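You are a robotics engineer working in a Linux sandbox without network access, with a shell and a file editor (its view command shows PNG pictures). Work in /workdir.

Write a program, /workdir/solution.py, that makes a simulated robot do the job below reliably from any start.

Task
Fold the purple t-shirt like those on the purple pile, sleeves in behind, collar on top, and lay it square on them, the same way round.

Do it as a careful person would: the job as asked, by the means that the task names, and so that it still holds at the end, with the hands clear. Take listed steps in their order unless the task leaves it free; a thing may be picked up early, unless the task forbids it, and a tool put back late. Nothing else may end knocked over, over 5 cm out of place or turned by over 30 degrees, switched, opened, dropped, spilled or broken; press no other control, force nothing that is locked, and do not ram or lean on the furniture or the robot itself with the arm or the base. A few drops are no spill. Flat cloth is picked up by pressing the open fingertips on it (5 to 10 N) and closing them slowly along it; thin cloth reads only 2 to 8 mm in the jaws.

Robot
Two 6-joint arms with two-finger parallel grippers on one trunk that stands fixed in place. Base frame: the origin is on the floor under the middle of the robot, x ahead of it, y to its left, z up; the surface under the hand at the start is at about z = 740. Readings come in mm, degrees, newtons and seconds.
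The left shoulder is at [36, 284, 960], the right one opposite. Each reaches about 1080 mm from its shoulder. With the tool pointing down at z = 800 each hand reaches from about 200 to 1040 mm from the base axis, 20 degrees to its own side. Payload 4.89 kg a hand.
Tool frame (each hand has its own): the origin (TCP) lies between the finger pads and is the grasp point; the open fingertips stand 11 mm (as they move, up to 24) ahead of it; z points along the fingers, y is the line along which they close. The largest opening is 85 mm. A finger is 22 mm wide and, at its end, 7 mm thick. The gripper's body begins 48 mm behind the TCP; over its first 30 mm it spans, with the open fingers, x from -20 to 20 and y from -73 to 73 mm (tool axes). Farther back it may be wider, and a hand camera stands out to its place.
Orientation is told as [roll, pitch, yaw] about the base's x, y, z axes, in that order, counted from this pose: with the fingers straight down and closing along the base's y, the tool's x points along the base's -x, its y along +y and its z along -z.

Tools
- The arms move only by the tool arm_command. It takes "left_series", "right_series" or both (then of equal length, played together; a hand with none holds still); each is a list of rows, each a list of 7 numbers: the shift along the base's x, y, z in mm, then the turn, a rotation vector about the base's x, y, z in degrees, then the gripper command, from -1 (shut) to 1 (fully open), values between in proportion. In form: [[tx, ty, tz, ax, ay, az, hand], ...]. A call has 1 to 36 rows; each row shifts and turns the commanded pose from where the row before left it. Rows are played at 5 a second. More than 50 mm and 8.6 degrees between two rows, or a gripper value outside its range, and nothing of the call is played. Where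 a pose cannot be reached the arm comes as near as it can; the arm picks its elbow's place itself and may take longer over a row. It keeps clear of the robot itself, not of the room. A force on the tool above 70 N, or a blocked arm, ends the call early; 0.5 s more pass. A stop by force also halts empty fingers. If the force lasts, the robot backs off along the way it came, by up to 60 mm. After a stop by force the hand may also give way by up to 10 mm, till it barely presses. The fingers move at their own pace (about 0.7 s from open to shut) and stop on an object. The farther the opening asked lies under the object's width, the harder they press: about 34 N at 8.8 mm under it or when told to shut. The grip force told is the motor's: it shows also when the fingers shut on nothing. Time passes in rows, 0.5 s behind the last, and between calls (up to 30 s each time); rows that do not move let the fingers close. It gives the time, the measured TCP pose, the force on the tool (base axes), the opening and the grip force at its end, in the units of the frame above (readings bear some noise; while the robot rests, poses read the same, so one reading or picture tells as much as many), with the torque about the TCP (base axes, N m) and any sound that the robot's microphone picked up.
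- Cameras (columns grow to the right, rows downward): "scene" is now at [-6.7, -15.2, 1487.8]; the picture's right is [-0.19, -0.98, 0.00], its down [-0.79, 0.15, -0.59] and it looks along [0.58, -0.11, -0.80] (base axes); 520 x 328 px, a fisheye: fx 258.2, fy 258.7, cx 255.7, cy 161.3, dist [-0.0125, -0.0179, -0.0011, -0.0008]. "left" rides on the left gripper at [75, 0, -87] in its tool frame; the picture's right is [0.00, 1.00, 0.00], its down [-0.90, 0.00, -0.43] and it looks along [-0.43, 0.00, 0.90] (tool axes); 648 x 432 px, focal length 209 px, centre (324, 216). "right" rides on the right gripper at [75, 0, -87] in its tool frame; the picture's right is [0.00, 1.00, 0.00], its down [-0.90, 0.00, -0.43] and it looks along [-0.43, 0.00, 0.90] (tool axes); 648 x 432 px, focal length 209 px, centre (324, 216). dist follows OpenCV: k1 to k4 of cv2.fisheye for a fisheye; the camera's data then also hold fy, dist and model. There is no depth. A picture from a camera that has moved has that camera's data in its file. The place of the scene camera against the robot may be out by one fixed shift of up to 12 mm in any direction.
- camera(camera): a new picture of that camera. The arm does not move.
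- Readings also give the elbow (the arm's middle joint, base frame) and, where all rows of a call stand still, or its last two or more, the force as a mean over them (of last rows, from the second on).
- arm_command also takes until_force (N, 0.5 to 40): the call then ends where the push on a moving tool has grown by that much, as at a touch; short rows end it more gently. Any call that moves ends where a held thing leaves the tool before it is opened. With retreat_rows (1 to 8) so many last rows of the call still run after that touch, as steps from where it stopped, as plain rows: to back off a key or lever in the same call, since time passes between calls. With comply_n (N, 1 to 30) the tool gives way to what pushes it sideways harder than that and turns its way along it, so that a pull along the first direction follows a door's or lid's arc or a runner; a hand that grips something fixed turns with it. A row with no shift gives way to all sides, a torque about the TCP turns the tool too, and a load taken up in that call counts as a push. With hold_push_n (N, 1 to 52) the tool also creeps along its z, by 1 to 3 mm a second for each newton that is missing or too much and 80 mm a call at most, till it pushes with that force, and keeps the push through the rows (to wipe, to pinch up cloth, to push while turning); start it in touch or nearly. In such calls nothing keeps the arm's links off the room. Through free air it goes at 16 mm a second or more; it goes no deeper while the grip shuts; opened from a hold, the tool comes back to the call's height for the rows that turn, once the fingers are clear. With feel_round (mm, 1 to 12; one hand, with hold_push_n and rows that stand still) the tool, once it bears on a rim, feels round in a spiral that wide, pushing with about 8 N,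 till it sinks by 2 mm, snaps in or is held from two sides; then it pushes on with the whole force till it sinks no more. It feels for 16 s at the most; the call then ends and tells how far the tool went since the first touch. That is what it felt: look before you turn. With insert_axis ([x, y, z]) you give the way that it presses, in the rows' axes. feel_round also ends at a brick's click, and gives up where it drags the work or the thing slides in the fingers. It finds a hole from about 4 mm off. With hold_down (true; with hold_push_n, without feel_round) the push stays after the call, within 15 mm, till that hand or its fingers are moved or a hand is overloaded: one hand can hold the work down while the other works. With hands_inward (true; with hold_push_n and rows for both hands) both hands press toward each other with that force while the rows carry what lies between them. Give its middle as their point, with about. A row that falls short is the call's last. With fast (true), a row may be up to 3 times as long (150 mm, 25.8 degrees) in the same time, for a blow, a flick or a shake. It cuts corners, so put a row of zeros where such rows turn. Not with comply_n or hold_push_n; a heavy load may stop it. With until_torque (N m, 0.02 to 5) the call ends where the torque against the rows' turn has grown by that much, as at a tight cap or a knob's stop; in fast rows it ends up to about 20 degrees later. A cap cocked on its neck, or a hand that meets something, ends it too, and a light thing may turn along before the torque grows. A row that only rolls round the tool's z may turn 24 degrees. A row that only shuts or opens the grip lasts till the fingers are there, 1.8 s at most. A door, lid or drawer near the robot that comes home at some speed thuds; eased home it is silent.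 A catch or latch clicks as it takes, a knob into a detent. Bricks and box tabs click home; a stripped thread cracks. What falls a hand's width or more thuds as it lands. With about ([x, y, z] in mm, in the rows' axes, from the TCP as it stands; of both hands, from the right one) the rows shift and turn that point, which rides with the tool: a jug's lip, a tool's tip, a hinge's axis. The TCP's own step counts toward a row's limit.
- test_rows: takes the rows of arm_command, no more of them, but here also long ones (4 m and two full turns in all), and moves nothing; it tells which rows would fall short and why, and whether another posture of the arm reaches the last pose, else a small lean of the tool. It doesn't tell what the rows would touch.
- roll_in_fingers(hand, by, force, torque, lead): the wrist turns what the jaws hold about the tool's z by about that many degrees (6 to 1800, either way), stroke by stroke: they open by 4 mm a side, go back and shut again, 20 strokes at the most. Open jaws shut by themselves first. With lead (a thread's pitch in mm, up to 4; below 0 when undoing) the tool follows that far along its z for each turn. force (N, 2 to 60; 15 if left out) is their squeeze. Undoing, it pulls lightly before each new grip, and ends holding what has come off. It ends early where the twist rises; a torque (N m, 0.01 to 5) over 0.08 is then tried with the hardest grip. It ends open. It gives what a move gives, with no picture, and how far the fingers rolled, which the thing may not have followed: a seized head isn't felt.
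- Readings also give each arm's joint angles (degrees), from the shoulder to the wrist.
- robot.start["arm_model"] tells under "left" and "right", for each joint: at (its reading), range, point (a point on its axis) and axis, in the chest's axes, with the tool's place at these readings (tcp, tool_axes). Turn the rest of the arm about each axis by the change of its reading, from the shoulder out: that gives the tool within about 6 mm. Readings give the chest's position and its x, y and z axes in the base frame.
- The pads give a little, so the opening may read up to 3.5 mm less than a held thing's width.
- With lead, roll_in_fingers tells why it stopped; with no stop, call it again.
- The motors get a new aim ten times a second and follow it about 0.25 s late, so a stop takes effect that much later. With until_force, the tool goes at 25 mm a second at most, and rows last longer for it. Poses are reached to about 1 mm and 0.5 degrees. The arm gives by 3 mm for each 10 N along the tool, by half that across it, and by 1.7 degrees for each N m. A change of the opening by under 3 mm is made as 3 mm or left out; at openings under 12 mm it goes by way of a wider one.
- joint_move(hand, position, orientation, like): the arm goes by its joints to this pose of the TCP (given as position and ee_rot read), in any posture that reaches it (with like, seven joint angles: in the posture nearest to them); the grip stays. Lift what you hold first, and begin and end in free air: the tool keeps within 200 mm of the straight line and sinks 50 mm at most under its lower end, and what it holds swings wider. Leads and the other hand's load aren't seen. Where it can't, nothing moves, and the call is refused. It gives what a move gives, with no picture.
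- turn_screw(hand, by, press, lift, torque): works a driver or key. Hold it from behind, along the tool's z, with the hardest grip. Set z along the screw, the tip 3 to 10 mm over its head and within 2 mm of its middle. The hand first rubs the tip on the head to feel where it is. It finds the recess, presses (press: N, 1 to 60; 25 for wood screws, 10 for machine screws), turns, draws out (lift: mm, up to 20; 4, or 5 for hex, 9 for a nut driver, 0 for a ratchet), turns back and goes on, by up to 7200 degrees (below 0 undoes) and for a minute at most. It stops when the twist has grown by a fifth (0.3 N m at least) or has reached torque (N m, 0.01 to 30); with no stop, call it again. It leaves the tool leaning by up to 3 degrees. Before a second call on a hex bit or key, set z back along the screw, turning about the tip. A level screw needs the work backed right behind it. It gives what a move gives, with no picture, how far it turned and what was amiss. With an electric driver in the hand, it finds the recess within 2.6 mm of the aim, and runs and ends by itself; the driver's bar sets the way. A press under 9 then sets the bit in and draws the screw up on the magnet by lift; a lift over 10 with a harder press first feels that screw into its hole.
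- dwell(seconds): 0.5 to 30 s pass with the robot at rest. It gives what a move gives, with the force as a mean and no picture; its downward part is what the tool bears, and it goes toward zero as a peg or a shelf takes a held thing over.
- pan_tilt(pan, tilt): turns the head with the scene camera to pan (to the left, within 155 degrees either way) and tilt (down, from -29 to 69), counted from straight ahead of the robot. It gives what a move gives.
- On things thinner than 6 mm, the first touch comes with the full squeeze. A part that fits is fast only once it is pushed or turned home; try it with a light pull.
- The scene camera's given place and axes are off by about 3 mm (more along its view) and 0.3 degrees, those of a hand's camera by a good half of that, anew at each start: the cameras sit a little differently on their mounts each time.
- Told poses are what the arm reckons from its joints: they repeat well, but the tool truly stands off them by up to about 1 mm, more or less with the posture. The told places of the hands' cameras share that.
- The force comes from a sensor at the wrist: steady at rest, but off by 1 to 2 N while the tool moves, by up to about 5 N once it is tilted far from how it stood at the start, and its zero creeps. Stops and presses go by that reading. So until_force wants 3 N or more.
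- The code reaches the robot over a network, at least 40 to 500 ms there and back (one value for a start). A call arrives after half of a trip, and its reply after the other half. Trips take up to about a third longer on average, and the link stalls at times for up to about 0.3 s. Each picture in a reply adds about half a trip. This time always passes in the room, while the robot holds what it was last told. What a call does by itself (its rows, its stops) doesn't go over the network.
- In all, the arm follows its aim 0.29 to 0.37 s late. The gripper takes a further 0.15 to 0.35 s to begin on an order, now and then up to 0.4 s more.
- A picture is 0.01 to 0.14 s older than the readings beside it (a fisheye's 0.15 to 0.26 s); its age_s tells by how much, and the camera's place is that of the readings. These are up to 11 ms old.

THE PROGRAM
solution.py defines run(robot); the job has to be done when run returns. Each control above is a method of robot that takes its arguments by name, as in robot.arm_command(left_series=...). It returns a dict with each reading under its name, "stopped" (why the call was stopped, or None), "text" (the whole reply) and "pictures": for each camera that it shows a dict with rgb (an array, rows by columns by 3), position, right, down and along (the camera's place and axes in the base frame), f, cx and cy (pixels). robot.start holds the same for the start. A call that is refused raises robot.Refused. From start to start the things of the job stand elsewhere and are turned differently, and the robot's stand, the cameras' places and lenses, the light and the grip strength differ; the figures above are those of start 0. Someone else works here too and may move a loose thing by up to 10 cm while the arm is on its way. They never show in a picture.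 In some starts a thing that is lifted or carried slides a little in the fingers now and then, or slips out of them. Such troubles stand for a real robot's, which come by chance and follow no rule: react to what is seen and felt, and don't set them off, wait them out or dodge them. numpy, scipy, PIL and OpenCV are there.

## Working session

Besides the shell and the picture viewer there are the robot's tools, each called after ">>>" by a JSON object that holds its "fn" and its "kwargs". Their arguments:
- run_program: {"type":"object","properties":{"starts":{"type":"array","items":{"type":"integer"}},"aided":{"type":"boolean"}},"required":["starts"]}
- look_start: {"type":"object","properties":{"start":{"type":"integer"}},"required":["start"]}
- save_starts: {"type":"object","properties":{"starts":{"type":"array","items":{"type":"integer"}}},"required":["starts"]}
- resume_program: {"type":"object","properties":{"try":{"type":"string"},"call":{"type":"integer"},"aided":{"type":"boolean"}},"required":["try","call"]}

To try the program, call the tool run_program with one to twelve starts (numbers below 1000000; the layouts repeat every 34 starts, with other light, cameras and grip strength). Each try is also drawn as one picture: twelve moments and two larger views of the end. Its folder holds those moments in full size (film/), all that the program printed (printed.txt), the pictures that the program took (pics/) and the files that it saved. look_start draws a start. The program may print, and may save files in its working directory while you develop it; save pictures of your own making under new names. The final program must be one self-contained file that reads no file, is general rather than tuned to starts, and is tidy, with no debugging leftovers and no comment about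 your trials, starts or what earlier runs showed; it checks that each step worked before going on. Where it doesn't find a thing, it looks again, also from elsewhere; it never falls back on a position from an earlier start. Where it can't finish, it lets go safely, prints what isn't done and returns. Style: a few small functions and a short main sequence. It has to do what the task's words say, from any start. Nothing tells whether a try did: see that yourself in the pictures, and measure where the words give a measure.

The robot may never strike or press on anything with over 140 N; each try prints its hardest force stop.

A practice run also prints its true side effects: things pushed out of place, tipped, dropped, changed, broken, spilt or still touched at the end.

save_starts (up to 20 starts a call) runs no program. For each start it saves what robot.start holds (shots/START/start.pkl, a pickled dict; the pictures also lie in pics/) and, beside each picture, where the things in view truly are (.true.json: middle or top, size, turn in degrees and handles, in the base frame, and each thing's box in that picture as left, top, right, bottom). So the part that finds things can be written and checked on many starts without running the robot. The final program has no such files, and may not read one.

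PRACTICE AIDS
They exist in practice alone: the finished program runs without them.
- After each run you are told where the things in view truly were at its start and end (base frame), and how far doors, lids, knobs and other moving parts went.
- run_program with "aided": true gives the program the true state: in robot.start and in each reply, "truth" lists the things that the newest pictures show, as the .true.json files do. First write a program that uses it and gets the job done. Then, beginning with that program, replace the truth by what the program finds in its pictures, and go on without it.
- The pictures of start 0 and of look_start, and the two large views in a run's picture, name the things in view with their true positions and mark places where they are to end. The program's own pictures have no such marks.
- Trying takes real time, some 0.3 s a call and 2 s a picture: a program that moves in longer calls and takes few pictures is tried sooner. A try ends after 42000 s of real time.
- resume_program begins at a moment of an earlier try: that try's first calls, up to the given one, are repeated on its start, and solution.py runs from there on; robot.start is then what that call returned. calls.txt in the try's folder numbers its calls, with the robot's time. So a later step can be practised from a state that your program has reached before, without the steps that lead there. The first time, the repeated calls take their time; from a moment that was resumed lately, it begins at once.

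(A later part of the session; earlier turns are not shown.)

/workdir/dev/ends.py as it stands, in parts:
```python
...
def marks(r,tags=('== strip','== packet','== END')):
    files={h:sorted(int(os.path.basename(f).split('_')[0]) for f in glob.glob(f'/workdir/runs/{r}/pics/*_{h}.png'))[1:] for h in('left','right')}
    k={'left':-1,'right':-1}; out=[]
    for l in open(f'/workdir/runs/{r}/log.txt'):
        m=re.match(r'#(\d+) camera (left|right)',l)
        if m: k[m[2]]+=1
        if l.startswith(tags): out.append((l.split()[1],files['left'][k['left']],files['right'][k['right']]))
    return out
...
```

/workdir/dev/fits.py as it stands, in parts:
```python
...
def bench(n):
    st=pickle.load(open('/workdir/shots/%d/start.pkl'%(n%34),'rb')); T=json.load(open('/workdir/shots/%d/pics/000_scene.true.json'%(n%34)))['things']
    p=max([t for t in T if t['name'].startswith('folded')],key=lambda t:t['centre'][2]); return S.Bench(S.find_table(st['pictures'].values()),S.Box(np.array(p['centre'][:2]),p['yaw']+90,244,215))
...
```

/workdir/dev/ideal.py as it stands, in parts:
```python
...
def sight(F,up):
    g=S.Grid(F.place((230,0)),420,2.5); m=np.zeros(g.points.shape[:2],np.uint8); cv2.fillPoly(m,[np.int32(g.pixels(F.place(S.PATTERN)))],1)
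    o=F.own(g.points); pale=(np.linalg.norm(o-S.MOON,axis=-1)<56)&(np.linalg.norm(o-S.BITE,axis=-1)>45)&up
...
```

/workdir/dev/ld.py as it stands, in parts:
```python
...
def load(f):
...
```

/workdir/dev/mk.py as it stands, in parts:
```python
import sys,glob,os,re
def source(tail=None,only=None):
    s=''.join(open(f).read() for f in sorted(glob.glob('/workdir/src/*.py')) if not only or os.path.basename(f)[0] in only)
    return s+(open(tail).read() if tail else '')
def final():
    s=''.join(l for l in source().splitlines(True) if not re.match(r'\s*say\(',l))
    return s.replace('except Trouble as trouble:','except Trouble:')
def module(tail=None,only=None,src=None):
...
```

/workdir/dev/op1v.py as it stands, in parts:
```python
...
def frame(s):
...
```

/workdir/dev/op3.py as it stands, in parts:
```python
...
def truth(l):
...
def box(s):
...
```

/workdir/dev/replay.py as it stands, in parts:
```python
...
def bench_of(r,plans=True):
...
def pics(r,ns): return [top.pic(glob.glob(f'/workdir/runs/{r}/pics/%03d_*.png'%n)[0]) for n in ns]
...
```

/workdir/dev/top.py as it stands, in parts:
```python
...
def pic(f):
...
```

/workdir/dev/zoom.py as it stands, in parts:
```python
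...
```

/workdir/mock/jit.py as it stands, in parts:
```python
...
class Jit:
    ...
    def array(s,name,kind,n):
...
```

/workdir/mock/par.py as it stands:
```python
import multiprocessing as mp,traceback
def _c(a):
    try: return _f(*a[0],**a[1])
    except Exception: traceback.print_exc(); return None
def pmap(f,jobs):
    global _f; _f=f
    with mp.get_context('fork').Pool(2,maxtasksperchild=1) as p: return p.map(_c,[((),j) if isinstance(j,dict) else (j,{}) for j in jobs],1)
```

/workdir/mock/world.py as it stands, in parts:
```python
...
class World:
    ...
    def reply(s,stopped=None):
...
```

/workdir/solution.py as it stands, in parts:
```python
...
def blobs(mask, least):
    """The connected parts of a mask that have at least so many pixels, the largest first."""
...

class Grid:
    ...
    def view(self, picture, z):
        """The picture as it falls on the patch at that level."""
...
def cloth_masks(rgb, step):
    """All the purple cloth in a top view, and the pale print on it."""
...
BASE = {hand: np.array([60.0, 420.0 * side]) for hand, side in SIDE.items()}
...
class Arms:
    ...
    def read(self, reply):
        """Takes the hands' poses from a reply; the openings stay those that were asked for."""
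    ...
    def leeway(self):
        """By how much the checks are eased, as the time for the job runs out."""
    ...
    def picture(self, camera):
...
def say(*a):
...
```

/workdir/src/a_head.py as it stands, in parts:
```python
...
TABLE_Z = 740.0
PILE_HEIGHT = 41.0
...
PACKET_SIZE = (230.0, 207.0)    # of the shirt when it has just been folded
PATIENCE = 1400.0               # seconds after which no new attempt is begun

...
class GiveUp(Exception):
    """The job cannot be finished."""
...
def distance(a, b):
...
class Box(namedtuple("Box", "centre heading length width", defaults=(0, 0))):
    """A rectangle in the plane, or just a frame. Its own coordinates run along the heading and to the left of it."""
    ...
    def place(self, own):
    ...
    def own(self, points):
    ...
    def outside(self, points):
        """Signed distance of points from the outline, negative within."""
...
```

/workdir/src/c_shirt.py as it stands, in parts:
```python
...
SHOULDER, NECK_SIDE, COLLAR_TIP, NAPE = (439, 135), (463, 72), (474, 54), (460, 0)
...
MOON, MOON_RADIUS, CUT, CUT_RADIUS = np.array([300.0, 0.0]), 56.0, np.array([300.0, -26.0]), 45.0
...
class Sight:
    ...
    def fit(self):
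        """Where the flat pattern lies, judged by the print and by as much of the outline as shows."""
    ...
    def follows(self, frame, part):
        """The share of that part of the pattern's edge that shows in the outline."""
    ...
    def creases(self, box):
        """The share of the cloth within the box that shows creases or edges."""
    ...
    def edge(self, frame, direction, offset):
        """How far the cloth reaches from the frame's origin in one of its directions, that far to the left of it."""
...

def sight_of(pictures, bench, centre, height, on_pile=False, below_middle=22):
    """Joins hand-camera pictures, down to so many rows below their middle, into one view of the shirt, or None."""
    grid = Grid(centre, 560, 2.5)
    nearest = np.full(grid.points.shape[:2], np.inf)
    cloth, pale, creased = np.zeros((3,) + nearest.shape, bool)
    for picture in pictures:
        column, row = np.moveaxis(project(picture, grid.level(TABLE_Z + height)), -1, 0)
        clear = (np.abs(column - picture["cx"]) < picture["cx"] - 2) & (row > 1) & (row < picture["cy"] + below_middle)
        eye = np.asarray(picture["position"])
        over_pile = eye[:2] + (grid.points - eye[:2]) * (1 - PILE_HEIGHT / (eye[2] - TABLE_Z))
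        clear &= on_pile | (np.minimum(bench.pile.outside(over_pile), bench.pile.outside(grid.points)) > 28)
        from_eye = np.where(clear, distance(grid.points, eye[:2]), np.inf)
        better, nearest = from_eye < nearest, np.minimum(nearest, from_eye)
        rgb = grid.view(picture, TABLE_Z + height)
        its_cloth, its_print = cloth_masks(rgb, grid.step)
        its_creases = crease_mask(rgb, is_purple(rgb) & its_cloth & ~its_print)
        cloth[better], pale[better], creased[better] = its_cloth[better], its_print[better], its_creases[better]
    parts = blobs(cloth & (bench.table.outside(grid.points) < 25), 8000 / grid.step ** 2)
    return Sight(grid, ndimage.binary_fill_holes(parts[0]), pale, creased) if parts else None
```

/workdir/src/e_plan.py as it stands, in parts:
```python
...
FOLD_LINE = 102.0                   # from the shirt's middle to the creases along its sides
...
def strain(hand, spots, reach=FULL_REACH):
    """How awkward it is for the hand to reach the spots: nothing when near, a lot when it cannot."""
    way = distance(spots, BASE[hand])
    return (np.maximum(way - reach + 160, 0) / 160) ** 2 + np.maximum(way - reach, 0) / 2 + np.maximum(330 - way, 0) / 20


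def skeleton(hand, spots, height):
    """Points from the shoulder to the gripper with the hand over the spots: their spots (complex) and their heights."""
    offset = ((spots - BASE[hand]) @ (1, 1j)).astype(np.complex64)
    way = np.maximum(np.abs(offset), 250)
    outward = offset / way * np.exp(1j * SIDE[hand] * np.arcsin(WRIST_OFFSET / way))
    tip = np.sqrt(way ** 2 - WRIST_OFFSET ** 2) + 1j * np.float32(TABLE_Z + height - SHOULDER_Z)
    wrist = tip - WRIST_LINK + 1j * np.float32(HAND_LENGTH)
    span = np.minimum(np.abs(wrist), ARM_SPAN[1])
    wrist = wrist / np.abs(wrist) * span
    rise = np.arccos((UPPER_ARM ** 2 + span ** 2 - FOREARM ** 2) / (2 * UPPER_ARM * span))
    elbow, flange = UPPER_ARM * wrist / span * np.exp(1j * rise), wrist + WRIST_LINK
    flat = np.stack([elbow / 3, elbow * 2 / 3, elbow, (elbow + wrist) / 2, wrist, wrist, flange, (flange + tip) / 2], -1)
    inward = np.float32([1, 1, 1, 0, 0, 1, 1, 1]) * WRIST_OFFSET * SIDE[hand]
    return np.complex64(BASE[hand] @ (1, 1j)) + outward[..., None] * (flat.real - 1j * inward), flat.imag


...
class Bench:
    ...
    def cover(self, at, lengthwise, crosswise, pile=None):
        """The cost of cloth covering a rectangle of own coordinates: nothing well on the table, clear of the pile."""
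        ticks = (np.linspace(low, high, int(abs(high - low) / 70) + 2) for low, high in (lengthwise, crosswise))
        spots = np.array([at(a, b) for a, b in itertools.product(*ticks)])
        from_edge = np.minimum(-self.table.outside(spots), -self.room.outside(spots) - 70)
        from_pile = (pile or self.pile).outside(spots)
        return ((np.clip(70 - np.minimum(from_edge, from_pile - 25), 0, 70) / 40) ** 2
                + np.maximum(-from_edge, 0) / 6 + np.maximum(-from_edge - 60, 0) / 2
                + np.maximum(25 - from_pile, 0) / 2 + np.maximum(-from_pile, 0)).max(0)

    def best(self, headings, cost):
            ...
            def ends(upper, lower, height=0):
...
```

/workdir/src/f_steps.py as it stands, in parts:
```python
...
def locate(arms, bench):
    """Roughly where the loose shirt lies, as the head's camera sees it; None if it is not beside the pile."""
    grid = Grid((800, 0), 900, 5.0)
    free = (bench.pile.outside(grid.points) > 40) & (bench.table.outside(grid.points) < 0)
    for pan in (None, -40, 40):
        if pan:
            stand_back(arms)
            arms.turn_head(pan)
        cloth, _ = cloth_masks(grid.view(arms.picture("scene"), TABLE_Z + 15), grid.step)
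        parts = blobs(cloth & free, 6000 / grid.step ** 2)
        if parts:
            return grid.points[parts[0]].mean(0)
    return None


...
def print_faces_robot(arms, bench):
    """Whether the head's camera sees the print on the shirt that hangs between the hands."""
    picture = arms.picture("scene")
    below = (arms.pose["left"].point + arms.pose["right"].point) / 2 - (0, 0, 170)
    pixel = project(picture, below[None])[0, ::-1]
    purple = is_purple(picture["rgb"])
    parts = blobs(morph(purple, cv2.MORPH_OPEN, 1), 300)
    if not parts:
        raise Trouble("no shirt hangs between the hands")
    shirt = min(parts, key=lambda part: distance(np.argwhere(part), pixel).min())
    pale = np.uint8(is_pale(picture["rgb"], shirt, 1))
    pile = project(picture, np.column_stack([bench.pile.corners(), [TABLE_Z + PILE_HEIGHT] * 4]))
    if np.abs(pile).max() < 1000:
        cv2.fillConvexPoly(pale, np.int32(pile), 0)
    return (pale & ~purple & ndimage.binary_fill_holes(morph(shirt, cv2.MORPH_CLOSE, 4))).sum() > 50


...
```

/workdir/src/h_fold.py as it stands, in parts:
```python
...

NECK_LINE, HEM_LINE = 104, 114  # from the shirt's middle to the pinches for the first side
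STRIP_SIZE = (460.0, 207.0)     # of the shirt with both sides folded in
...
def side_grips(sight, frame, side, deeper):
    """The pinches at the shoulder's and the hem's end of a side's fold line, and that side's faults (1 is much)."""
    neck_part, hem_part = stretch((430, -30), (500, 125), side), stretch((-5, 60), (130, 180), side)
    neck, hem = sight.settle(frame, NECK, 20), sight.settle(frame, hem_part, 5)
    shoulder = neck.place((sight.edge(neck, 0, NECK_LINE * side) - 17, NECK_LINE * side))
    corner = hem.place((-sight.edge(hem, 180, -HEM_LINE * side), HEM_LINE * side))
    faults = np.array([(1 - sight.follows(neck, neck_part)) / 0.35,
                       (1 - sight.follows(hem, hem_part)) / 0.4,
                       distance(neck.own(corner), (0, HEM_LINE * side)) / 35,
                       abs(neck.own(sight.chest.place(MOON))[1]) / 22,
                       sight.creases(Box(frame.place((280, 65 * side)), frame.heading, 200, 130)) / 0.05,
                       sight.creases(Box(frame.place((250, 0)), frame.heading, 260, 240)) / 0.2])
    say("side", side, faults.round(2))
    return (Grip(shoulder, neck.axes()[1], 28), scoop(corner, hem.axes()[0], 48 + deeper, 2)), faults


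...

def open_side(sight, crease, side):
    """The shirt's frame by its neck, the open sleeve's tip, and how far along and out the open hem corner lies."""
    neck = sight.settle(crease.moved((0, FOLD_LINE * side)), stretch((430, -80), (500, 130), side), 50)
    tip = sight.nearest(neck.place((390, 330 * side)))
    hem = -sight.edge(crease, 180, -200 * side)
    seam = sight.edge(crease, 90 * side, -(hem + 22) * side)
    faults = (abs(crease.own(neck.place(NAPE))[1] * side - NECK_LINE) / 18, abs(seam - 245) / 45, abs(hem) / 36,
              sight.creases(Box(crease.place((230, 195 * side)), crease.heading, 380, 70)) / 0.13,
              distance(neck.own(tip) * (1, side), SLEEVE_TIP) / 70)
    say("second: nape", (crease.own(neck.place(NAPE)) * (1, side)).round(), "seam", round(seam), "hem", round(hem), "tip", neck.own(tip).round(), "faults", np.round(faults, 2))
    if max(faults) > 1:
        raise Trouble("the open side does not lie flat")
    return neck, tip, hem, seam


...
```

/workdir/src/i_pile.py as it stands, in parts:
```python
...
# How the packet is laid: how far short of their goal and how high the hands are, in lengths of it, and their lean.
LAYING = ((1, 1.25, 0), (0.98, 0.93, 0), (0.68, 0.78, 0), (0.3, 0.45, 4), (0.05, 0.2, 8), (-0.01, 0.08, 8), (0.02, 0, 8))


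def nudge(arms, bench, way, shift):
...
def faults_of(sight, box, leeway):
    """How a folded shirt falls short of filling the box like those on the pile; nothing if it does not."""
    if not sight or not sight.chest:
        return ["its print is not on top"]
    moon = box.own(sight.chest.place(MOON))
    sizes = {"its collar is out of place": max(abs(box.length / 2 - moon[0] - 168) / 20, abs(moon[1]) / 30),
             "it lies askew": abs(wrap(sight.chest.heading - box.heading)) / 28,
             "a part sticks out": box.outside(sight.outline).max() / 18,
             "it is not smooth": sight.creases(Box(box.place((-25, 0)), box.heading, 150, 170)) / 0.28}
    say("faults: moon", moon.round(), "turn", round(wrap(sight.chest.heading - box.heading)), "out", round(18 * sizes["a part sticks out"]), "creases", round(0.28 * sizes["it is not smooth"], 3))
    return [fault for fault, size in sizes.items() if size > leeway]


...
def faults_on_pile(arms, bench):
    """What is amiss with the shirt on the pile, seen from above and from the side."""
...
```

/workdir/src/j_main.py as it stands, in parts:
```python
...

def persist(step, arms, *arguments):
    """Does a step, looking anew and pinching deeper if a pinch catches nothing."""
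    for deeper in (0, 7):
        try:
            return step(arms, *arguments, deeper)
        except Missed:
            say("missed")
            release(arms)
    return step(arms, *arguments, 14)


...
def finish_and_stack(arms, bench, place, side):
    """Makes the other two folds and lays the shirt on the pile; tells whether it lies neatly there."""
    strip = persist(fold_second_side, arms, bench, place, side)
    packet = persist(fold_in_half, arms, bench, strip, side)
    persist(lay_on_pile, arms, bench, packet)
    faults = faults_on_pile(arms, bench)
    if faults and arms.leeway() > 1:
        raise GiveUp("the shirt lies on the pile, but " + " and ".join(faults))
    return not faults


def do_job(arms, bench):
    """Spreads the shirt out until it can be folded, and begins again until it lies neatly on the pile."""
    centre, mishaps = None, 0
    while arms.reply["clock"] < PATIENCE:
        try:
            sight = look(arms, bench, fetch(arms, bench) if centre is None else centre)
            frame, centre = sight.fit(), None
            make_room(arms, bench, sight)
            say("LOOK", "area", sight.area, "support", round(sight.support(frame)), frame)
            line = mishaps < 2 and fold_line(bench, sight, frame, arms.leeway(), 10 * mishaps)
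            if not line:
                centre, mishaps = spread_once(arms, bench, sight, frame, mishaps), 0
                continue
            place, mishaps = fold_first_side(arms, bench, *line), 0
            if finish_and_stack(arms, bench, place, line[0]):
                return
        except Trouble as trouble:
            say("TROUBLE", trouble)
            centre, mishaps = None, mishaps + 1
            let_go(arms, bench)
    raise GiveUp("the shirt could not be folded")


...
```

```bash
cd /workdir && cat > /tmp/d4.py <<'EOF'
import pickle,numpy as np,re
np.set_printoptions(suppress=True,precision=1,linewidth=220)
R=pickle.load(open('/tmp/dog2.pkl','rb')); R.sort(key=lambda e:e['val']); X=pickle.load(open('/tmp/dog3.pkl','rb'))
rows=[]
for e,x in zip(R,X):
    if not x: continue
    t=' '.join(e['then']); tag='E' if 'END' in t else 'P' if 'packet' in t else 'S' if 'strip' in t else 'x'
    rows.append((x['moon'][0],f"{e['run'][9:]} {tag} A{x['area']/1000:.0f} s{x['sup']:.0f} {x['faults']} moon {x['moon'].round()} t{x['turn']:.0f} d{x['dist']:.0f} | A{e['area']/1000:.0f} c{e['val']:.2f} "+x['second'].split('faults')[0].replace('nape ','')))
for _,r in sorted(rows): print(r)
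EOF
python3 /tmp/d4.py
```

```text
305 x A154 s617 [0.  0.1 0.6 0.2 0.  0.1] moon [282.  -4.] t-11 d423 | A124 c0.19 [425.  98.] seam 302 hem 25 tip [331. 224.] 
305 P A161 s932 [0.  0.  0.4 0.2 0.1 0.1] moon [287.   5.] t-5 d427 | A134 c0.12 [465. 111.] seam 278 hem 4 tip [ 358. -241.] 
205 E A173 s1060 [0.  0.  0.5 0.3 0.1 0. ] moon [288.   6.] t1 d423 | A123 c0.06 [464.  95.] seam 242 hem -1 tip [354. 178.] 
301 E A135 s859 [0.  0.  0.3 0.6 0.2 0.6] moon [289. -12.] t1 d414 | A120 c0.08 [470.  97.] seam 201 hem 14 tip [ 338. -249.] 
232 P A66 s545 [0.1 2.5 8.1 0.2 0.2 0.1] moon [289.  -4.] t-4 d131 | A119 c0.02 [448.  92.] seam 241 hem -3 tip [407. 191.] 
296 x A147 s733 [0.1 0.  0.6 0.2 0.  0.1] moon [290.   4.] t1 d419 | A118 c0.18 [467.  81.] seam 224 hem -4 tip [338. 251.] 
254 P A159 s1090 [0.  0.  0.2 0.1 0.1 0. ] moon [290.   1.] t0 d410 | A122 c0.12 [452.  89.] seam 213 hem -11 tip [345. 257.] 
296 x A146 s650 [0.8 0.  1.  1.1 0.2 0.2] moon [291.  23.] t-1 d425 | A112 c0.14 [454.  67.] seam 249 hem 17 tip [329. 225.] 
260 x A151 s866 [0.  0.  0.6 0.4 0.5 0.3] moon [291.  -9.] t-9 d403 | A122 c0.25 [461.  80.] seam 244 hem 4 tip [ 349. -250.] 
249 E A154 s976 [0.2 0.  0.2 0.9 0.1 0.1] moon [291.  20.] t0 d415 | A123 c0.12 [447.  88.] seam 242 hem -8 tip [338. 253.] 
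301 P A160 s1038 [0.3 0.  0.4 0.4 0.9 0.1] moon [291.  10.] t-2 d421 | A134 c0.07 [460. 103.] seam 251 hem 4 tip [356. 256.] 
338 x A136 s521 [0.  0.4 1.  0.3 0.5 0.5] moon [293.  -7.] t1 d380 | A126 c0.18 [442.  96.] seam 232 hem -16 tip [ 358. -266.] 
256 E A163 s1172 [0.  0.  0.1 0.1 0.4 0.1] moon [293.  -3.] t-1 d418 | A128 c0.02 [457.  95.] seam 235 hem -1 tip [358. 263.] 
301 x A155 s963 [0.  0.  0.  1.2 0.8 0.1] moon [293.  26.] t-1 d417 | A122 c0.28 [466.  90.] seam 257 hem 14 tip [342. 233.] 
304 x A158 s839 [0.  0.2 0.2 0.1 1.  0.9] moon [294.   1.] t-4 d411 | A126 c0.37 [449.  95.] seam 237 hem -1 tip [362. 260.] 
253 P A154 s976 [0.  0.  0.1 0.  0.2 0.1] moon [294.   0.] t-2 d417 | A133 c0.00 [457. 102.] seam 246 hem -7 tip [366. 257.] 
259 E A154 s1030 [0.  0.1 0.3 0.7 0.1 0. ] moon [295.  16.] t0 d417 | A129 c0.00 [456.  91.] seam 229 hem -15 tip [354. 269.] 
304 x A157 s891 [0.  0.1 0.5 0.2 0.8 0.7] moon [295.  -5.] t0 d402 | A131 c0.25 [454. 100.] seam 235 hem -5 tip [358. 264.] 
250 E A154 s1060 [0.2 0.  0.2 0.7 0.  0. ] moon [295.  16.] t-0 d414 | A129 c0.03 [463.  87.] seam 246 hem -3 tip [358. 263.] 
338 E A153 s834 [0.  0.  0.4 0.5 0.3 0.2] moon [296.  12.] t4 d395 | A125 c0.10 [446.  91.] seam 216 hem -16 tip [364. 269.] 
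241 E A153 s1018 [0.  0.  0.2 0.7 0.3 0.8] moon [296.  15.] t1 d416 | A128 c0.00 [457.  99.] seam 223 hem -17 tip [356. 256.] 
248 E A146 s920 [0.  0.  0.2 0.  0.  0. ] moon [297.   0.] t3 d406 | A125 c0.04 [447.  90.] seam 241 hem -14 tip [349. 256.] 
272 x A156 s1033 [0.  0.  0.2 0.8 1.  0.2] moon [297. -17.] t3 d399 | A143 c0.20 [465. 108.] seam 289 hem 15 tip [350. 257.] 
247 E A159 s940 [0.  0.  0.3 0.6 0.  0.1] moon [297.  13.] t1 d407 | A131 c0.03 [452. 110.] seam 247 hem -5 tip [359. 255.] 
258 E A148 s820 [0.3 0.2 1.  0.9 0.  0. ] moon [298.  20.] t4 d381 | A127 c0.06 [438. 103.] seam 236 hem -10 tip [361. 261.] 
217 x A156 s984 [0.  0.  0.2 0.3 0.1 0. ] moon [298.   6.] t6 d404 | A114 c0.03 [466.  87.] seam 213 hem -7 tip [342. 164.] 
256 P A156 s879 [0.1 0.  0.7 0.8 0.  0. ] moon [298. -17.] t-3 d398 | A133 c0.01 [459. 101.] seam 247 hem -7 tip [ 350. -262.] 
244 E A85 s774 [0.  0.2 0.5 0.2 0.  0. ] moon [299.  -5.] t-13 d401 | A114 c0.01 [460.  92.] seam 206 hem -9 tip [379. 212.] 
242 E A149 s1007 [0.  0.  0.1 0.1 0.1 0.1] moon [299.  -2.] t-1 d415 | A132 c0.02 [463. 104.] seam 241 hem -11 tip [343. 259.] 
240 P A153 s920 [0.3 0.  0.5 0.9 0.  0.1] moon [299.  21.] t1 d414 | A128 c0.07 [459.  89.] seam 247 hem -1 tip [356. 253.] 
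218 P A154 s970 [0.  0.  0.5 0.1 0.3 0.1] moon [300.  -3.] t3 d405 | A126 c0.11 [448. 117.] seam 229 hem -1 tip [365. 247.] 
254 E A154 s1062 [0.  0.  0.3 0.1 0.1 0. ] moon [300.   1.] t2 d415 | A128 c0.01 [455.  93.] seam 234 hem -8 tip [349. 260.] 
223 x A160 s1065 [0.  0.  0.3 0.3 0.6 0.4] moon [300.   8.] t2 d425 | A132 c0.32 [471.  93.] seam 268 hem 19 tip [349. 239.] 
243 E A152 s1071 [0.  0.  0.3 0.9 0.2 0.2] moon [301. -19.] t4 d418 | A129 c0.05 [463.  99.] seam 228 hem -11 tip [344. 254.] 
302 E A151 s1015 [0.  0.  0.5 1.  0.2 0.1] moon [301.  23.] t-1 d419 | A125 c0.05 [456.  92.] seam 253 hem -2 tip [356. 238.] 
288 E A158 s1196 [0.  0.  0.2 0.2 0.1 0.1] moon [302.  -3.] t-1 d417 | A131 c0.01 [464.  94.] seam 239 hem -3 tip [352. 258.] 
218 x A157 s720 [0.  0.4 0.7 0.7 0.8 0.2] moon [302. -14.] t-4 d398 | A126 c0.03 [433. 108.] seam 218 hem -34 tip [ 368. -240.] 
236 P A168 s1219 [0.  0.  0.5 0.5 0.  0. ] moon [302.  11.] t-1 d416 | A128 c0.06 [460.  87.] seam 245 hem -1 tip [368. 259.] 
296 x A164 s980 [0.  0.1 0.6 1.1 0.  0. ] moon [303.  25.] t0 d402 | A118 c0.12 [454.  83.] seam 208 hem -11 tip [358. 246.] 
291 P A166 s1096 [0.  0.3 0.1 0.6 0.2 0. ] moon [303. -12.] t-1 d417 | A124 c0.01 [447. 102.] seam 217 hem -18 tip [ 346. -259.] 
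255 E A161 s1040 [0.  0.  0.4 0.6 1.1 0.3] moon [304.  13.] t2 d405 | A124 c0.13 [457.  92.] seam 224 hem -8 tip [362. 256.] 
241 S A130 s597 [0.  0.  0.8 1.  0.1 0.6] moon [304. -23.] t3 d394 | A135 c0.03 [450. 111.] seam 238 hem -17 tip [ 343. -266.] 
259 E A140 s1004 [0.  0.  0.4 0.9 0.  0. ] moon [304. -20.] t-1 d417 | A133 c0.00 [456. 105.] seam 239 hem -15 tip [348. 261.] 
300 E A73 s643 [0.  0.9 7.4 0.2 0.1 0.1] moon [304.  -4.] t2 d155 | A116 c0.08 [458.  91.] seam 211 hem -19 tip [402. 177.] 
258 x A153 s1049 [0.  0.  0.3 0.1 0.  0. ] moon [304.   3.] t1 d421 | A128 c0.01 [462.  84.] seam 237 hem -9 tip [354. 263.] 
245 E A149 s1018 [0.  0.  0.5 0.4 0.  0.1] moon [305.  -9.] t1 d408 | A131 c0.01 [462. 100.] seam 230 hem -5 tip [351. 260.] 
252 E A154 s977 [0.  0.  0.2 0.5 0.1 0.3] moon [306.  10.] t2 d411 | A124 c0.04 [456. 103.] seam 226 hem -6 tip [361. 252.] 
253 P A166 s1029 [0.  0.3 0.6 0.8 0.  0. ] moon [307. -18.] t-1 d402 | A123 c0.02 [442.  95.] seam 227 hem -19 tip [ 360. -262.] 
298 E A157 s1059 [0.  0.  0.3 0.1 0.  0.5] moon [309.  -2.] t6 d417 | A129 c0.02 [458.  98.] seam 231 hem -5 tip [360. 265.] 
246 x A155 s1001 [0.  0.  0.5 0.3 0.  0.3] moon [309.   6.] t2 d406 | A116 c0.24 [424. 119.] seam 246 hem -10 tip [368. 215.] 
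211 E A157 s1229 [0.  0.1 0.2 0.1 0.4 0.1] moon [310.  -2.] t1 d409 | A129 c0.12 [457. 100.] seam 242 hem -18 tip [ 344. -253.] 
260 E A156 s1050 [0.  0.  0.6 0.9 1.  0.3] moon [311.  19.] t-0 d408 | A127 c0.08 [462.  93.] seam 238 hem -6 tip [355. 250.] 
246 E A147 s958 [0.1 0.  0.2 1.  0.4 0.5] moon [311.  22.] t-4 d408 | A127 c0.06 [458.  98.] seam 246 hem -8 tip [357. 242.] 
272 E A157 s997 [0.  0.  0.8 0.8 0.1 0.3] moon [312. -17.] t3 d415 | A135 c0.08 [463. 107.] seam 250 hem -13 tip [ 351. -249.] 
298 E A160 s1084 [0.  0.  0.3 0.6 0.1 0.1] moon [312.  14.] t5 d410 | A126 c0.05 [458.  94.] seam 247 hem -6 tip [362. 243.] 
305 x A149 s923 [0.  0.  0.2 0.6 0.  0.1] moon [313.  13.] t-3 d409 | A113 c0.36 [431. 112.] seam 243 hem -3 tip [390. 212.] 
261 P A160 s920 [0.  0.  0.5 0.3 0.9 0.3] moon [313.  -8.] t-4 d432 | A97 c0.13 [439. 145.] seam 230 hem -5 tip [ 350. -226.] 
236 E A144 s990 [0.  0.  0.6 0.8 0.  0.1] moon [313. -19.] t2 d407 | A134 c0.01 [458. 111.] seam 239 hem -14 tip [ 338. -257.] 
240 x A145 s762 [0.  0.  0.4 0.2 0.3 0.8] moon [317.  -3.] t-0 d413 | A112 c0.26 [426. 108.] seam 208 hem -6 tip [371. 226.] 
261 P A121 s457 [0.  0.  0.6 0.4 0.6 0.4] moon [319.   8.] t6 d398 | A127 c0.05 [448. 121.] seam 248 hem -1 tip [356. 224.] 
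302 E A156 s825 [0.  0.4 0.8 0.9 0.2 0.3] moon [320.  19.] t3 d384 | A123 c0.05 [453.  91.] seam 223 hem -7 tip [360. 260.] 
243 S A158 s1017 [0.  0.  0.5 0.6 0.1 0.3] moon [322.  14.] t-1 d401 | A125 c0.10 [449. 106.] seam 238 hem -7 tip [358. 250.] 
250 x A122 s514 [0.7 0.8 1.1 1.1 0.2 0.1] moon [323.  23.] t-9 d331 | A99 c0.67 [443. 101.] seam 213 hem -39 tip [327. 158.] 
217 x A141 s626 [0.  1.5 2.5 1.  0.2 0.1] moon [324.  23.] t-2 d329 | A109 c0.24 [445. 101.] seam 233 hem 1 tip [338. 158.] 
260 x A152 s808 [0.  0.  0.8 0.3 0.9 0.5] moon [328.   7.] t2 d390 | A120 c0.18 [428. 102.] seam 235 hem -15 tip [ 374. -224.] 
305 P A116 s582 [0.5 0.  1.  0.8 1.  0.2] moon [329.  19.] t-0 d387 | A122 c0.03 [445. 108.] seam 245 hem -11 tip [ 353. -221.] 
251 x A155 s987 [0.  0.1 0.4 0.8 1.  0.1] moon [329. -18.] t-2 d401 | A91 c0.21 [438. 103.] seam 214 hem -12 tip [ 339. -259.] 
302 x A143 s915 [0.  0.  0.5 0.8 0.5 0.1] moon [330. -18.] t6 d414 | A123 c0.16 [452. 102.] seam 225 hem 1 tip [360. 249.] 
208 P A157 s811 [0.  0.  0.9 0.2 0.1 0. ] moon [330.  -5.] t-3 d401 | A128 c0.01 [449. 101.] seam 249 hem -8 tip [ 356. -237.] 
242 E A118 s402 [0.9 0.  1.  0.5 0.2 0.1] moon [335. -11.] t12 d387 | A130 c0.12 [441. 112.] seam 247 hem -20 tip [ 369. -254.] 
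305 x A130 s475 [0.  0.3 1.  0.6 0.1 0.3] moon [339. -13.] t4 d398 | A106 c0.19 [424. 100.] seam 206 hem 6 tip [350. 243.] 
251 E A142 s836 [0.3 0.  2.6 3.8 0.  0. ] moon [341. -84.] t-0 d390 | A132 c0.01 [463.  92.] seam 248 hem -4 tip [358. 264.] 
273 E A136 s783 [2.  0.  2.4 2.8 0.9 0.3] moon [346.  61.] t-1 d372 | A125 c0.08 [453.  93.] seam 225 hem -14 tip [352. 262.] 
208 x A131 s653 [0.  0.  1.1 0.3 0.  0.3] moon [347.  -6.] t4 d392 | A122 c0.02 [424. 122.] seam 257 hem -32 tip [ 355. -249.] 
```

```bash
cd /workdir && cp -r src src_024 && python3 - <<'EOF'
import re
def sub(f,a,b):
    s=open('src/'+f).read(); assert s.count(a)==1,(f,a,s.count(a)); open('src/'+f,'w').write(s.replace(a,b))
sub('a_head.py','PATIENCE = 1400.0 ','PATIENCE = 1800.0 ')
sub('c_shirt.py','''def sight_of(pictures''','''def from_pile(pile, height, picture, spots):
    """How far the spots are from a pile of that height, or from the ground that it hides in the picture."""
    eye = np.asarray(picture["position"])
    over = eye[:2] + (spots - eye[:2]) * (1 - height / (eye[2] - TABLE_Z))
    return np.minimum(pile.outside(over), pile.outside(spots))


def sight_of(pictures''')
sub('c_shirt.py','''        eye = np.asarray(picture["position"])
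        over_pile = eye[:2] + (grid.points - eye[:2]) * (1 - PILE_HEIGHT / (eye[2] - TABLE_Z))
        clear &= on_pile | (np.minimum(bench.pile.outside(over_pile), bench.pile.outside(grid.points)) > 28)
        from_eye = np.where(clear, distance(grid.points, eye[:2]), np.inf)
''','''        clear &= on_pile | (from_pile(bench.pile, PILE_HEIGHT, picture, grid.points) > 28)
        from_eye = np.where(clear, distance(grid.points, picture["position"][:2]), np.inf)
''')
sub('e_plan.py','''        from_edge = np.minimum(-self.table.outside(spots), -self.room.outside(spots) - 70)
        from_pile = (pile or self.pile).outside(spots)
        return ((np.clip(70 - np.minimum(from_edge, from_pile - 25), 0, 70) / 40) ** 2
                + np.maximum(-from_edge, 0) / 6 + np.maximum(-from_edge - 60, 0) / 2
                + np.maximum(25 - from_pile, 0) / 2 + np.maximum(-from_pile, 0)).max(0)
''','''        to_edge = np.minimum(-self.table.outside(spots), -self.room.outside(spots) - 70)
        to_pile = (pile or self.pile).outside(spots)
        return ((np.clip(70 - np.minimum(to_edge, to_pile - 25), 0, 70) / 40) ** 2
                + np.maximum(-to_edge, 0) / 6 + np.maximum(-to_edge - 60, 0) / 2
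                + np.maximum(25 - to_pile, 0) / 2 + np.maximum(-to_pile, 0)).max(0)
''')
sub('e_plan.py','''    way = distance(spots, BASE[hand])
    return (np.maximum(way - reach + 160, 0) / 160) ** 2 + np.maximum(way - reach, 0) / 2 + np.maximum(330 - way, 0) / 20
''','''    way = distance(spots, BASE[hand])
    too_far, too_near = np.maximum(way - reach, 0), np.maximum(330 - way, 0)
    return (np.maximum(way - reach + 160, 0) / 160) ** 2 + too_far / 2 + too_near / 20
''')
sub('e_plan.py','''    flat = np.stack([elbow / 3, elbow * 2 / 3, elbow, (elbow + wrist) / 2, wrist, wrist, flange, (flange + tip) / 2], -1)
''','''    forearm, gripper = (elbow + wrist) / 2, (flange + tip) / 2
    flat = np.stack([elbow / 3, elbow * 2 / 3, elbow, forearm, wrist, wrist, flange, gripper], -1)
''')
sub('i_pile.py','''LAYING = ((1, 1.25, 0), (0.98, 0.93, 0), (0.68, 0.78, 0), (0.3, 0.45, 4), (0.05, 0.2, 8), (-0.01, 0.08, 8), (0.02, 0, 8))
''','''LAYING = ((1, 1.25, 0), (0.98, 0.93, 0), (0.68, 0.78, 0), (0.3, 0.45, 4), (0.05, 0.2, 8), (-0.01, 0.08, 8),
          (0.02, 0, 8))
''')
sub('f_steps.py','''    free = (bench.pile.outside(grid.points) > 40) & (bench.table.outside(grid.points) < 0)
    for pan''','''    for pan''')
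sub('f_steps.py','''        cloth, _ = cloth_masks(grid.view(arms.picture("scene"), TABLE_Z + 15), grid.step)
        parts = blobs(cloth & free, 6000 / grid.step ** 2)
''','''        picture = arms.picture("scene")
        cloth, _ = cloth_masks(grid.view(picture, TABLE_Z + 15), grid.step)
        free = from_pile(bench.pile, PILE_HEIGHT * (2 if bench.laden else 1), picture, grid.points) > 35
        parts = blobs(cloth & free & (bench.table.outside(grid.points) < 0), 9000 / grid.step ** 2)
''')
sub('h_fold.py','NECK_LINE, HEM_LINE = 104, 114 ','NECK_LINE, HEM_LINE = 108, 119 ')
sub('h_fold.py','''    shoulder = neck.place((sight.edge(neck, 0, NECK_LINE * side) - 17, NECK_LINE * side))
    corner = hem.place((-sight.edge(hem, 180, -HEM_LINE * side), HEM_LINE * side))
    faults = np.array([(1 - sight.follows(neck, neck_part)) / 0.35,
                       (1 - sight.follows(hem, hem_part)) / 0.4,
                       distance(neck.own(corner), (0, HEM_LINE * side)) / 35,
                       abs(neck.own(sight.chest.place(MOON))[1]) / 22,
                       sight.creases(Box(frame.place((280, 65 * side)), frame.heading, 200, 130)) / 0.05,
                       sight.creases(Box(frame.place((250, 0)), frame.heading, 260, 240)) / 0.2])
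''','''    print_shift = neck.own(sight.chest.place(MOON)) - MOON
    line = NECK_LINE * side + 0.3 * print_shift[1]
    shoulder = neck.place((sight.edge(neck, 0, line) - 17, line))
    corner = hem.place((-sight.edge(hem, 180, -HEM_LINE * side), HEM_LINE * side))
    lenience = np.interp(sight.area, [145000, 160000], [1, 2.5])  # cloth that covers so much has no deep creases
    faults = np.array([(1 - sight.follows(neck, neck_part)) / 0.35,
                       (1 - sight.follows(hem, hem_part)) / 0.4,
                       distance(neck.own(corner), (0, HEM_LINE * side)) / 35,
                       *np.abs(print_shift) / (14, 22),
                       sight.creases(Box(frame.place((280, 65 * side)), frame.heading, 200, 130)) / 0.05 / lenience,
                       sight.creases(Box(frame.place((250, 0)), frame.heading, 260, 240)) / 0.2 / lenience])
''')
sub('h_fold.py','def open_side(sight, crease, side):','def open_side(sight, crease, side, leeway):')
sub('h_fold.py','''    faults = (abs(crease.own(neck.place(NAPE))[1] * side - NECK_LINE) / 18, abs(seam - 245) / 45, abs(hem) / 36,
              sight.creases(Box(crease.place((230, 195 * side)), crease.heading, 380, 70)) / 0.13,
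''','''    lenience = np.interp(sight.area, [120000, 130000], [1, 3.2])
    faults = (abs(crease.own(neck.place(NAPE))[1] * side - FOLD_LINE) / 19, abs(seam - 245) / 42, abs(hem) / 36,
              sight.creases(Box(crease.place((230, 195 * side)), crease.heading, 380, 70)) / 0.13 / lenience,
''')
sub('h_fold.py','    if max(faults) > 1:','    if max(faults) > leeway:')
sub('h_fold.py','open_side(sight, crease, side)\n    width = np.clip(2 * side * crease.own(neck.place(NAPE))[1], 198, 212)','open_side(sight, crease, side, arms.leeway())\n    width = np.clip(2 * side * crease.own(neck.place(NAPE))[1], 196, 204)')
sub('i_pile.py','box.heading, 150, 170)) / 0.28}','box.heading, 150, 170)) / 0.42}')
sub('i_pile.py','round(0.28 * sizes','round(0.42 * sizes')
sub('j_main.py','''    faults = faults_on_pile(arms, bench)
    if faults and arms.leeway() > 1:
        raise GiveUp("the shirt lies on the pile, but " + " and ".join(faults))
    return not faults
''','''    faults = " and ".join(faults_on_pile(arms, bench))
    if faults and arms.leeway() > 1:
        raise GiveUp("the shirt lies on the pile, but " + faults)
    if faults:
        report(arms, "the shirt lies on the pile, but " + faults)
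    return not faults
''')
sub('j_main.py','''def persist(step''','''def report(arms, setback):
    print(f"Trying again at {arms.reply['clock']:.0f} s: {setback}")


def persist(step''')
sub('j_main.py','''            say("TROUBLE", trouble)
''','''            say("TROUBLE", trouble)
            report(arms, trouble)
''')
s=open('dev/mk.py').read().replace("return s.replace('except Trouble as trouble:','except Trouble:')","return s"); open('dev/mk.py','w').write(s)
EOF
python3 dev/mk.py && awk 'length>120{print FILENAME": "FNR}' solution.py; grep -n "CORNER\b" solution.py | head -3; python3 - <<'EOF'
import ast,re,collections
s=open('/workdir/solution.py').read(); t=ast.parse(s)
names=collections.Counter(n.id for n in ast.walk(t) if isinstance(n,ast.Name) and isinstance(n.ctx,ast.Load))+collections.Counter(n.attr for n in ast.walk(t) if isinstance(n,ast.Attribute))
for n in ast.walk(t):
    if isinstance(n,(ast.FunctionDef,ast.ClassDef)) and not names[n.name] and not n.name.startswith('__'): print('unused def',n.name)
for n in t.body:
    if isinstance(n,ast.Assign):
        for x in ast.walk(n):
            if isinstance(x,ast.Name) and isinstance(x.ctx,ast.Store) and not names[x.id]: print('unused const',x.id)
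for f in ast.walk(t):
    if isinstance(f,ast.FunctionDef):
        L={n.id for n in ast.walk(f) if isinstance(n,ast.Name) and isinstance(n.ctx,ast.Load)}
        for n in ast.walk(f):
            if isinstance(n,ast.Name) and isinstance(n.ctx,ast.Store) and n.id not in L and n.id!='_': print('unused local',f.name,n.id)
        for a in f.args.args:
            if a.arg not in L and a.arg not in('_','self'): print('unused arg',f.name,a.arg)
EOF
```

```text
254:HEM_CORNER, ARMPIT, CUFF, SLEEVE_TIP, SLEEVE_TOP = (0, 166), (272, 167), (263, 208), (356, 260), (403, 197)
256:HALF_PATTERN = np.array([(0, 0), HEM_CORNER, ARMPIT, CUFF, SLEEVE_TIP, SLEEVE_TOP, SHOULDER, NECK_SIDE, COLLAR_TIP,
612:CORNER = 82.0                       # from its middle to where the hands hold it once the sides are in
unused def run
```

```bash
cd /workdir && cat > /tmp/loc.py <<'EOF'
import sys,glob,os,re,types; sys.path[:0]=['/workdir/dev','/workdir/mock','/workdir']
import top,numpy as np,solution as S
from replay import bench_of
from op3 import box,truth
from multiprocessing import Pool
def one(d):
    r=os.path.basename(d); b=bench_of(r,False); L=open(d+'/log.txt').read().split('\n'); out=[]; T=None; n300=0
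    for i,l in enumerate(L):
        if l.startswith(('== pile','== pushed')): b.pile=box(l)
        if l.startswith('     T'): T=truth(l)
        m=re.match(r'#(\d+) camera scene',l)
        if not m or T is None: continue
        if L[i+1].startswith('     T'): T=truth(L[i+1])
        t=T[2]
        if t['top_z']>900: continue
        f=glob.glob(d+'/pics/%03d_scene.png'%int(m[1])) 
        P=sorted(glob.glob(d+'/pics/*_scene.png'))
        out.append((int(m[1]),t,b.pile))
    return r,out
print(one(sorted(glob.glob('/workdir/runs/024_start300'))[0])[1][:2]); print(sorted(os.listdir('/workdir/runs/024_start300/pics'))[:30])
EOF
python3 /tmp/loc.py; sed -n 1,30p dev/ends.py
```

```text
[(2, {'centre': [821.0, -16.0, 766.0], 'corners': [[777.0, 78.0, 750.0], [731.0, -94.0, 760.0], [926.0, -111.0, 746.0], [848.0, 100.0, 747.0]], 'top_z': 822.0, 'lies_open': 0.2}, Box(centre=array([ 585., -243.]), heading=-53.0, length=215, width=200)), (6, {'centre': [821.0, -16.0, 766.0], 'corners': [[777.0, 78.0, 750.0], [731.0, -94.0, 760.0], [926.0, -111.0, 746.0], [848.0, 100.0, 747.0]], 'top_z': 822.0, 'lies_open': 0.2}, Box(centre=array([ 585., -243.]), heading=-53.0, length=215, width=200))]
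['000_left.json', '000_left.png', '000_right.json', '000_right.png', '000_scene.json', '000_scene.png', '002_scene.json', '002_scene.png', '006_right.json', '006_right.png', '007_scene.json', '007_scene.png', '009_left.json', '009_left.png', '010_right.json', '010_right.png', '014_right.json', '014_right.png', '023_right.json', '023_right.png', '030_scene.json', '030_scene.png', '037_left.json', '037_left.png', '038_right.json', '038_right.png', '045_scene.json', '045_scene.png', '052_left.json', '052_left.png']
"""python3 dev/ends.py BATCH starts : strip, packet, and both views on the pile"""
import sys,glob,os,re; sys.path[:0]=['/workdir/dev','/workdir']
import zoom,top,numpy as np
def marks(r,tags=('== strip','== packet','== END')):
    files={h:sorted(int(os.path.basename(f).split('_')[0]) for f in glob.glob(f'/workdir/runs/{r}/pics/*_{h}.png'))[1:] for h in('left','right')}
    k={'left':-1,'right':-1}; out=[]
    for l in open(f'/workdir/runs/{r}/log.txt'):
        m=re.match(r'#(\d+) camera (left|right)',l)
        if m: k[m[2]]+=1
        if l.startswith(tags): out.append((l.split()[1],files['left'][k['left']],files['right'][k['right']]))
    return out
if __name__=='__main__':
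    ts=[]
    for n in sys.argv[2:]:
        r='%s_start%s'%(sys.argv[1],n); M={t:(a,b) for t,a,b in marks(r)}
        for t,i,z,half in(('strip',0,748,270),('packet',1,760,170),('END',0,795,170),('END',1,795,170)):
            ts.append(zoom.zoom(r,M[t][i],z,half,475) if t in M else np.zeros((475,475,3),np.uint8))
    top.sheet(ts,4)
```

```bash
cd /workdir && cat > /tmp/loc.py <<'EOF'
import sys,glob,os,re,types; sys.path[:0]=['/workdir/dev','/workdir/mock','/workdir']
import top,numpy as np,solution as S
from replay import bench_of
from op3 import box,truth
from multiprocessing import Pool
class A:
    def __init__(s,p): s.p=p; s.n=0
    def picture(s,c): return s.p
    def turn_head(s,p): raise StopIteration
S.stand_back=lambda *a:None
def one(d):
    r=os.path.basename(d); b=bench_of(r,False); L=open(d+'/log.txt').read().split('\n'); out=[]; T=None; k=-1; rep=0
    P=sorted(glob.glob(d+'/pics/*_scene.png'),key=lambda f:int(os.path.basename(f).split('_')[0]))[1:]
    for i,l in enumerate(L):
        if l.startswith(('== pile','== pushed')): b.pile=box(l)
        if l.startswith('     T'): T=truth(l)
        if not re.match(r'#(\d+) camera scene',l): continue
        k+=1
        if L[i+1].startswith('     T'): T=truth(L[i+1])
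        t=T[2]
        if t['top_z']>900 or k>=len(P) or k==0: continue
        b.laden=S.distance(t['centre'][:2],b.pile.centre)<60; rep+=b.laden
        if b.laden and rep>6: continue
        try: c=S.locate(A(top.pic(P[k])),b)
        except StopIteration: c=None
        out.append(('L' if b.laden else '')+('-' if c is None else '%.0f'%S.distance(c,t['centre'][:2])))
    return r[9:]+' '+' '.join(out)
for x in Pool(2).map(one,sorted(glob.glob('/workdir/runs/02[34]_*'))): print(x)
EOF
python3 /tmp/loc.py
```

```text
250 14 L- L- L- 12
251 12 21
252 8
253 11 7 12
254 7 6
255 18
256 12 10
257 7
258 2 L- L- L- 8
259 5 L- L- L-
260 14 72 8 5
261 4 30 16 9
272 10 L- L- L- L- 7 7
273 7 16 15 32 30 L- L-
288 2 L- L-
291 15 19 26
296 12 28 24 17 64
298 12 L- L- L- L- L- L-
300 19 L- L- L- L- L- L-
301 6 15 11 L- L-
302 7 L- L- L- L- 28 8 L- L-
304 7 70 20 19 18
305 5 7 10 8 10 4 4
338 14 L- L- L- L- 18 5
```

```bash
cd /workdir && cat > /tmp/rdy.py <<'EOF'
import sys,glob,os,re,types; sys.path[:0]=['/workdir/dev','/workdir/mock','/workdir']
import top,ends,numpy as np,solution as S,mk
from replay import bench_of,pics
from op3 import box
from multiprocessing import Pool
O=mk.module(src=''.join(open(f).read() for f in sorted(glob.glob('/workdir/src_024/*.py')))); O.say=lambda *a:None
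def one(d):
    r=os.path.basename(d); b=bench_of(r,False); L=open(d+'/log.txt').read().split('\n'); M=iter(ends.marks(r,('== LOOK',))); out=[]
    for l in L:
        if l.startswith(('== pile','== pushed')): b.pile=box(l)
        if not l.startswith('== LOOK'): continue
        t,a,c=next(M)
        if float(l.split()[3])<115000: out.append('.'); continue
        ps=pics(r,(a,c)); s=S.sight_of(ps,b,np.mean([p['position'][:2] for p in ps],0),4)
        if not s or not s.chest or s.area<115000: out.append('.'); continue
        f=s.fit(); o=min(O.side_grips(s,f,k,0)[1].max() for k in(1,-1))<1.15; n=min(S.side_grips(s,f,k,0)[1].max() for k in(1,-1))<1.15
        out.append({(1,1):'R',(1,0):'o',(0,1):'n',(0,0):'-'}[o,n])
    return r[9:]+' '+''.join(out)
R=Pool(2).map(one,sorted(glob.glob('/workdir/runs/02[34]_*')))
for x in R: print(x)
a=''.join(R); print({k:a.count(k) for k in 'Ron-.'})
EOF
python3 /tmp/rdy.py
```

```text
250 ..RR.o.-
251 ..---o---o-o..R
252 ...-R
253 .-.R.-R.-
254 ...-R..-RR
255 ..----R
256 .-R.-R
257 .--RRRRRRRRRRRRRR
258 .-R.-R.-
259 ..-R-R
260 ..RnR.-oo.-nR
261 ..---RRR...o.
272 ..---R-R.
273 ..--..-RRnR
288 .-R-RRRRR
291 .--o-RnR..R
296 ..-R.--R.-R..---
298 .--R--R
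300 ..-R
301 .--R.-R.R
302 ..-o-oo..R
304 ....--nR.-n---R.
305 ..R..o.-R.o.o.
338 ..R.R.--
{'R': 66, 'o': 14, 'n': 6, '-': 70, '.': 85}
```

```bash
cd /workdir && cat /tmp/eq2.py; sed -n 1,40p mock/full.py
```

```text
import sys;sys.path.insert(0,'/workdir/mock')
from full import *
def go(n,which):
    src=open('/workdir/dev/sol_pre_tidy.py').read() if which=='old' else mk.source('/workdir/dev/tail.py')
    src=src.replace('raise Trouble(','print(').replace('raise Missed(','print(')
    S=mk.module(src=src); N=mk.module('/workdir/dev/tail.py')
    S.peek=lambda a:None
    S.OUT[0]=open('/tmp/eq2_%s.txt'%which,'w'); np.set_printoptions(suppress=True,precision=1,linewidth=200,legacy='1.25')
    W=World(n,1); B=N.Bench(W.table,W.pile)
    _,F=B.best([170],lambda h,at:10*B.cover(at,(-230,230),(-250,250))+N.strain('left',at(0,0),900)+N.strain('right',at(0,0),1000)); W.c.flat(F.centre,170,1); W.c.run(.3)
    W.begin(); arms=S.Arms(S.Log(W)); b=S.survey(arms); s=S.look(arms,b,F.centre)
    line=S.fold_line(b,s,s.fit(),1.15 if which=='old' else 1,0); p=S.fold_first_side(arms,b,*line)
    p=S.fold_second_side(arms,b,p,line[0],0); p=S.fold_in_half(arms,b,p,line[0],0); S.lay_on_pile(arms,b,p,0)
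    print(S.faults_on_pile(arms,b)); S.push_pile(arms,b,b.home); S.take_apart(arms,b,b.pile,S.PILE_HEIGHT)
    print(n,which,W.t,W.notes)
pmap(go,[(int(sys.argv[1]),w) for w in('old','new')])
from world import *
from par import pmap
import time,os,io,re
def heap(W,seed):
    f='/tmp/heap_%d.npy'%seed; c=W.c
    if not os.path.exists(f):
        r=np.random.RandomState(seed); c.flat((5000,5000),r.uniform(0,360),r.choice([-1,1])); c.run(.2); A=c.A; k=r.randint(len(c.tri)); p=c.X[c.tri[k]].mean(0)
        A['AI'][:3]=c.tri[k]; A['AW'][0]=(1/3,1/3,1/3,.3); c.j.set(na=1); ph=r.rand()*6
        path=[p+(0,0,z) for z in np.arange(0,600,7)]; path+=[path[-1]]*30; path+=[p+(45*np.sin(z/55+ph)*min(1,(600-z)/99),45*np.cos(z/55+ph)*min(1,(600-z)/99),z) for z in np.arange(600,40,-4)]
        for a,b in zip(path,path[1:]): A['A0'][0,:3]=a; A['A1'][0,:3]=b; c.run(.02)
        c.j.set(na=0); c.run(1); np.save(f,c.X.copy()); print('heap',seed,c.cross())
    X=np.load(f); X[:,:2]-=(X[:,:2].min(0)+X[:,:2].max(0))/2; X[:,:2]+=W.tee['centre'][:2]
    while W.pile.outside(X).min()<25: X[:,:2]+=W.pile.axes()[1]*10
    c.put(X); c.run(0.3)
def one(n,seed,V={},flat=None,**kw):
    S=mk.module('/workdir/dev/tail.py'); S.V.update(V); S.OUT[0]=open('/tmp/mock_%d_%d.txt'%(n,seed),'w'); np.set_printoptions(suppress=True,precision=1,linewidth=200)
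    W=World(n,seed,**kw); ims=[]
    if flat==1:
        r=np.random.RandomState(seed); B=S.Bench(W.table,W.pile); h=r.uniform(0,360)
        _,F=B.best([h],lambda h,at:10*B.cover(at,(-230,230),(-250,250))+S.strain('left',at(0,0),900)+S.strain('right',at(0,0),1000)); flat=(F.centre,h,r.choice([1,-1]))
    if flat: W.c.flat(*flat); W.c.run(0.3)
    else: heap(W,seed)
    W.begin(); look=S.look
    def spy(*a,**k):
        r=look(*a,**k); ims.append(W.top(half=330,res=2.6)); return r
    S.look=spy; t=time.time(); S.run_plain(S.Log(W)); ims.append(W.top(W.pile.centre,200,400/253))
    print(n,seed,'t=%.0f real=%.0f'%(W.t,time.time()-t),W.notes,W.neat() if W.pile.outside(W.c.X.mean(0))<0 else None,flush=True); return ims
def show(R,n=8):
    R=[r or [] for r in R]; cv2.imwrite('/tmp/m.png',mont(sum([(r[:n-1]+r[n-1:][-1:]+[np.zeros((9,9,3),np.uint8)]*n)[:n] for r in R],[]),n))
if __name__=='__main__':
    show(pmap(one,[tuple(map(int,a.split(':'))) for a in sys.argv[1:]]))
```

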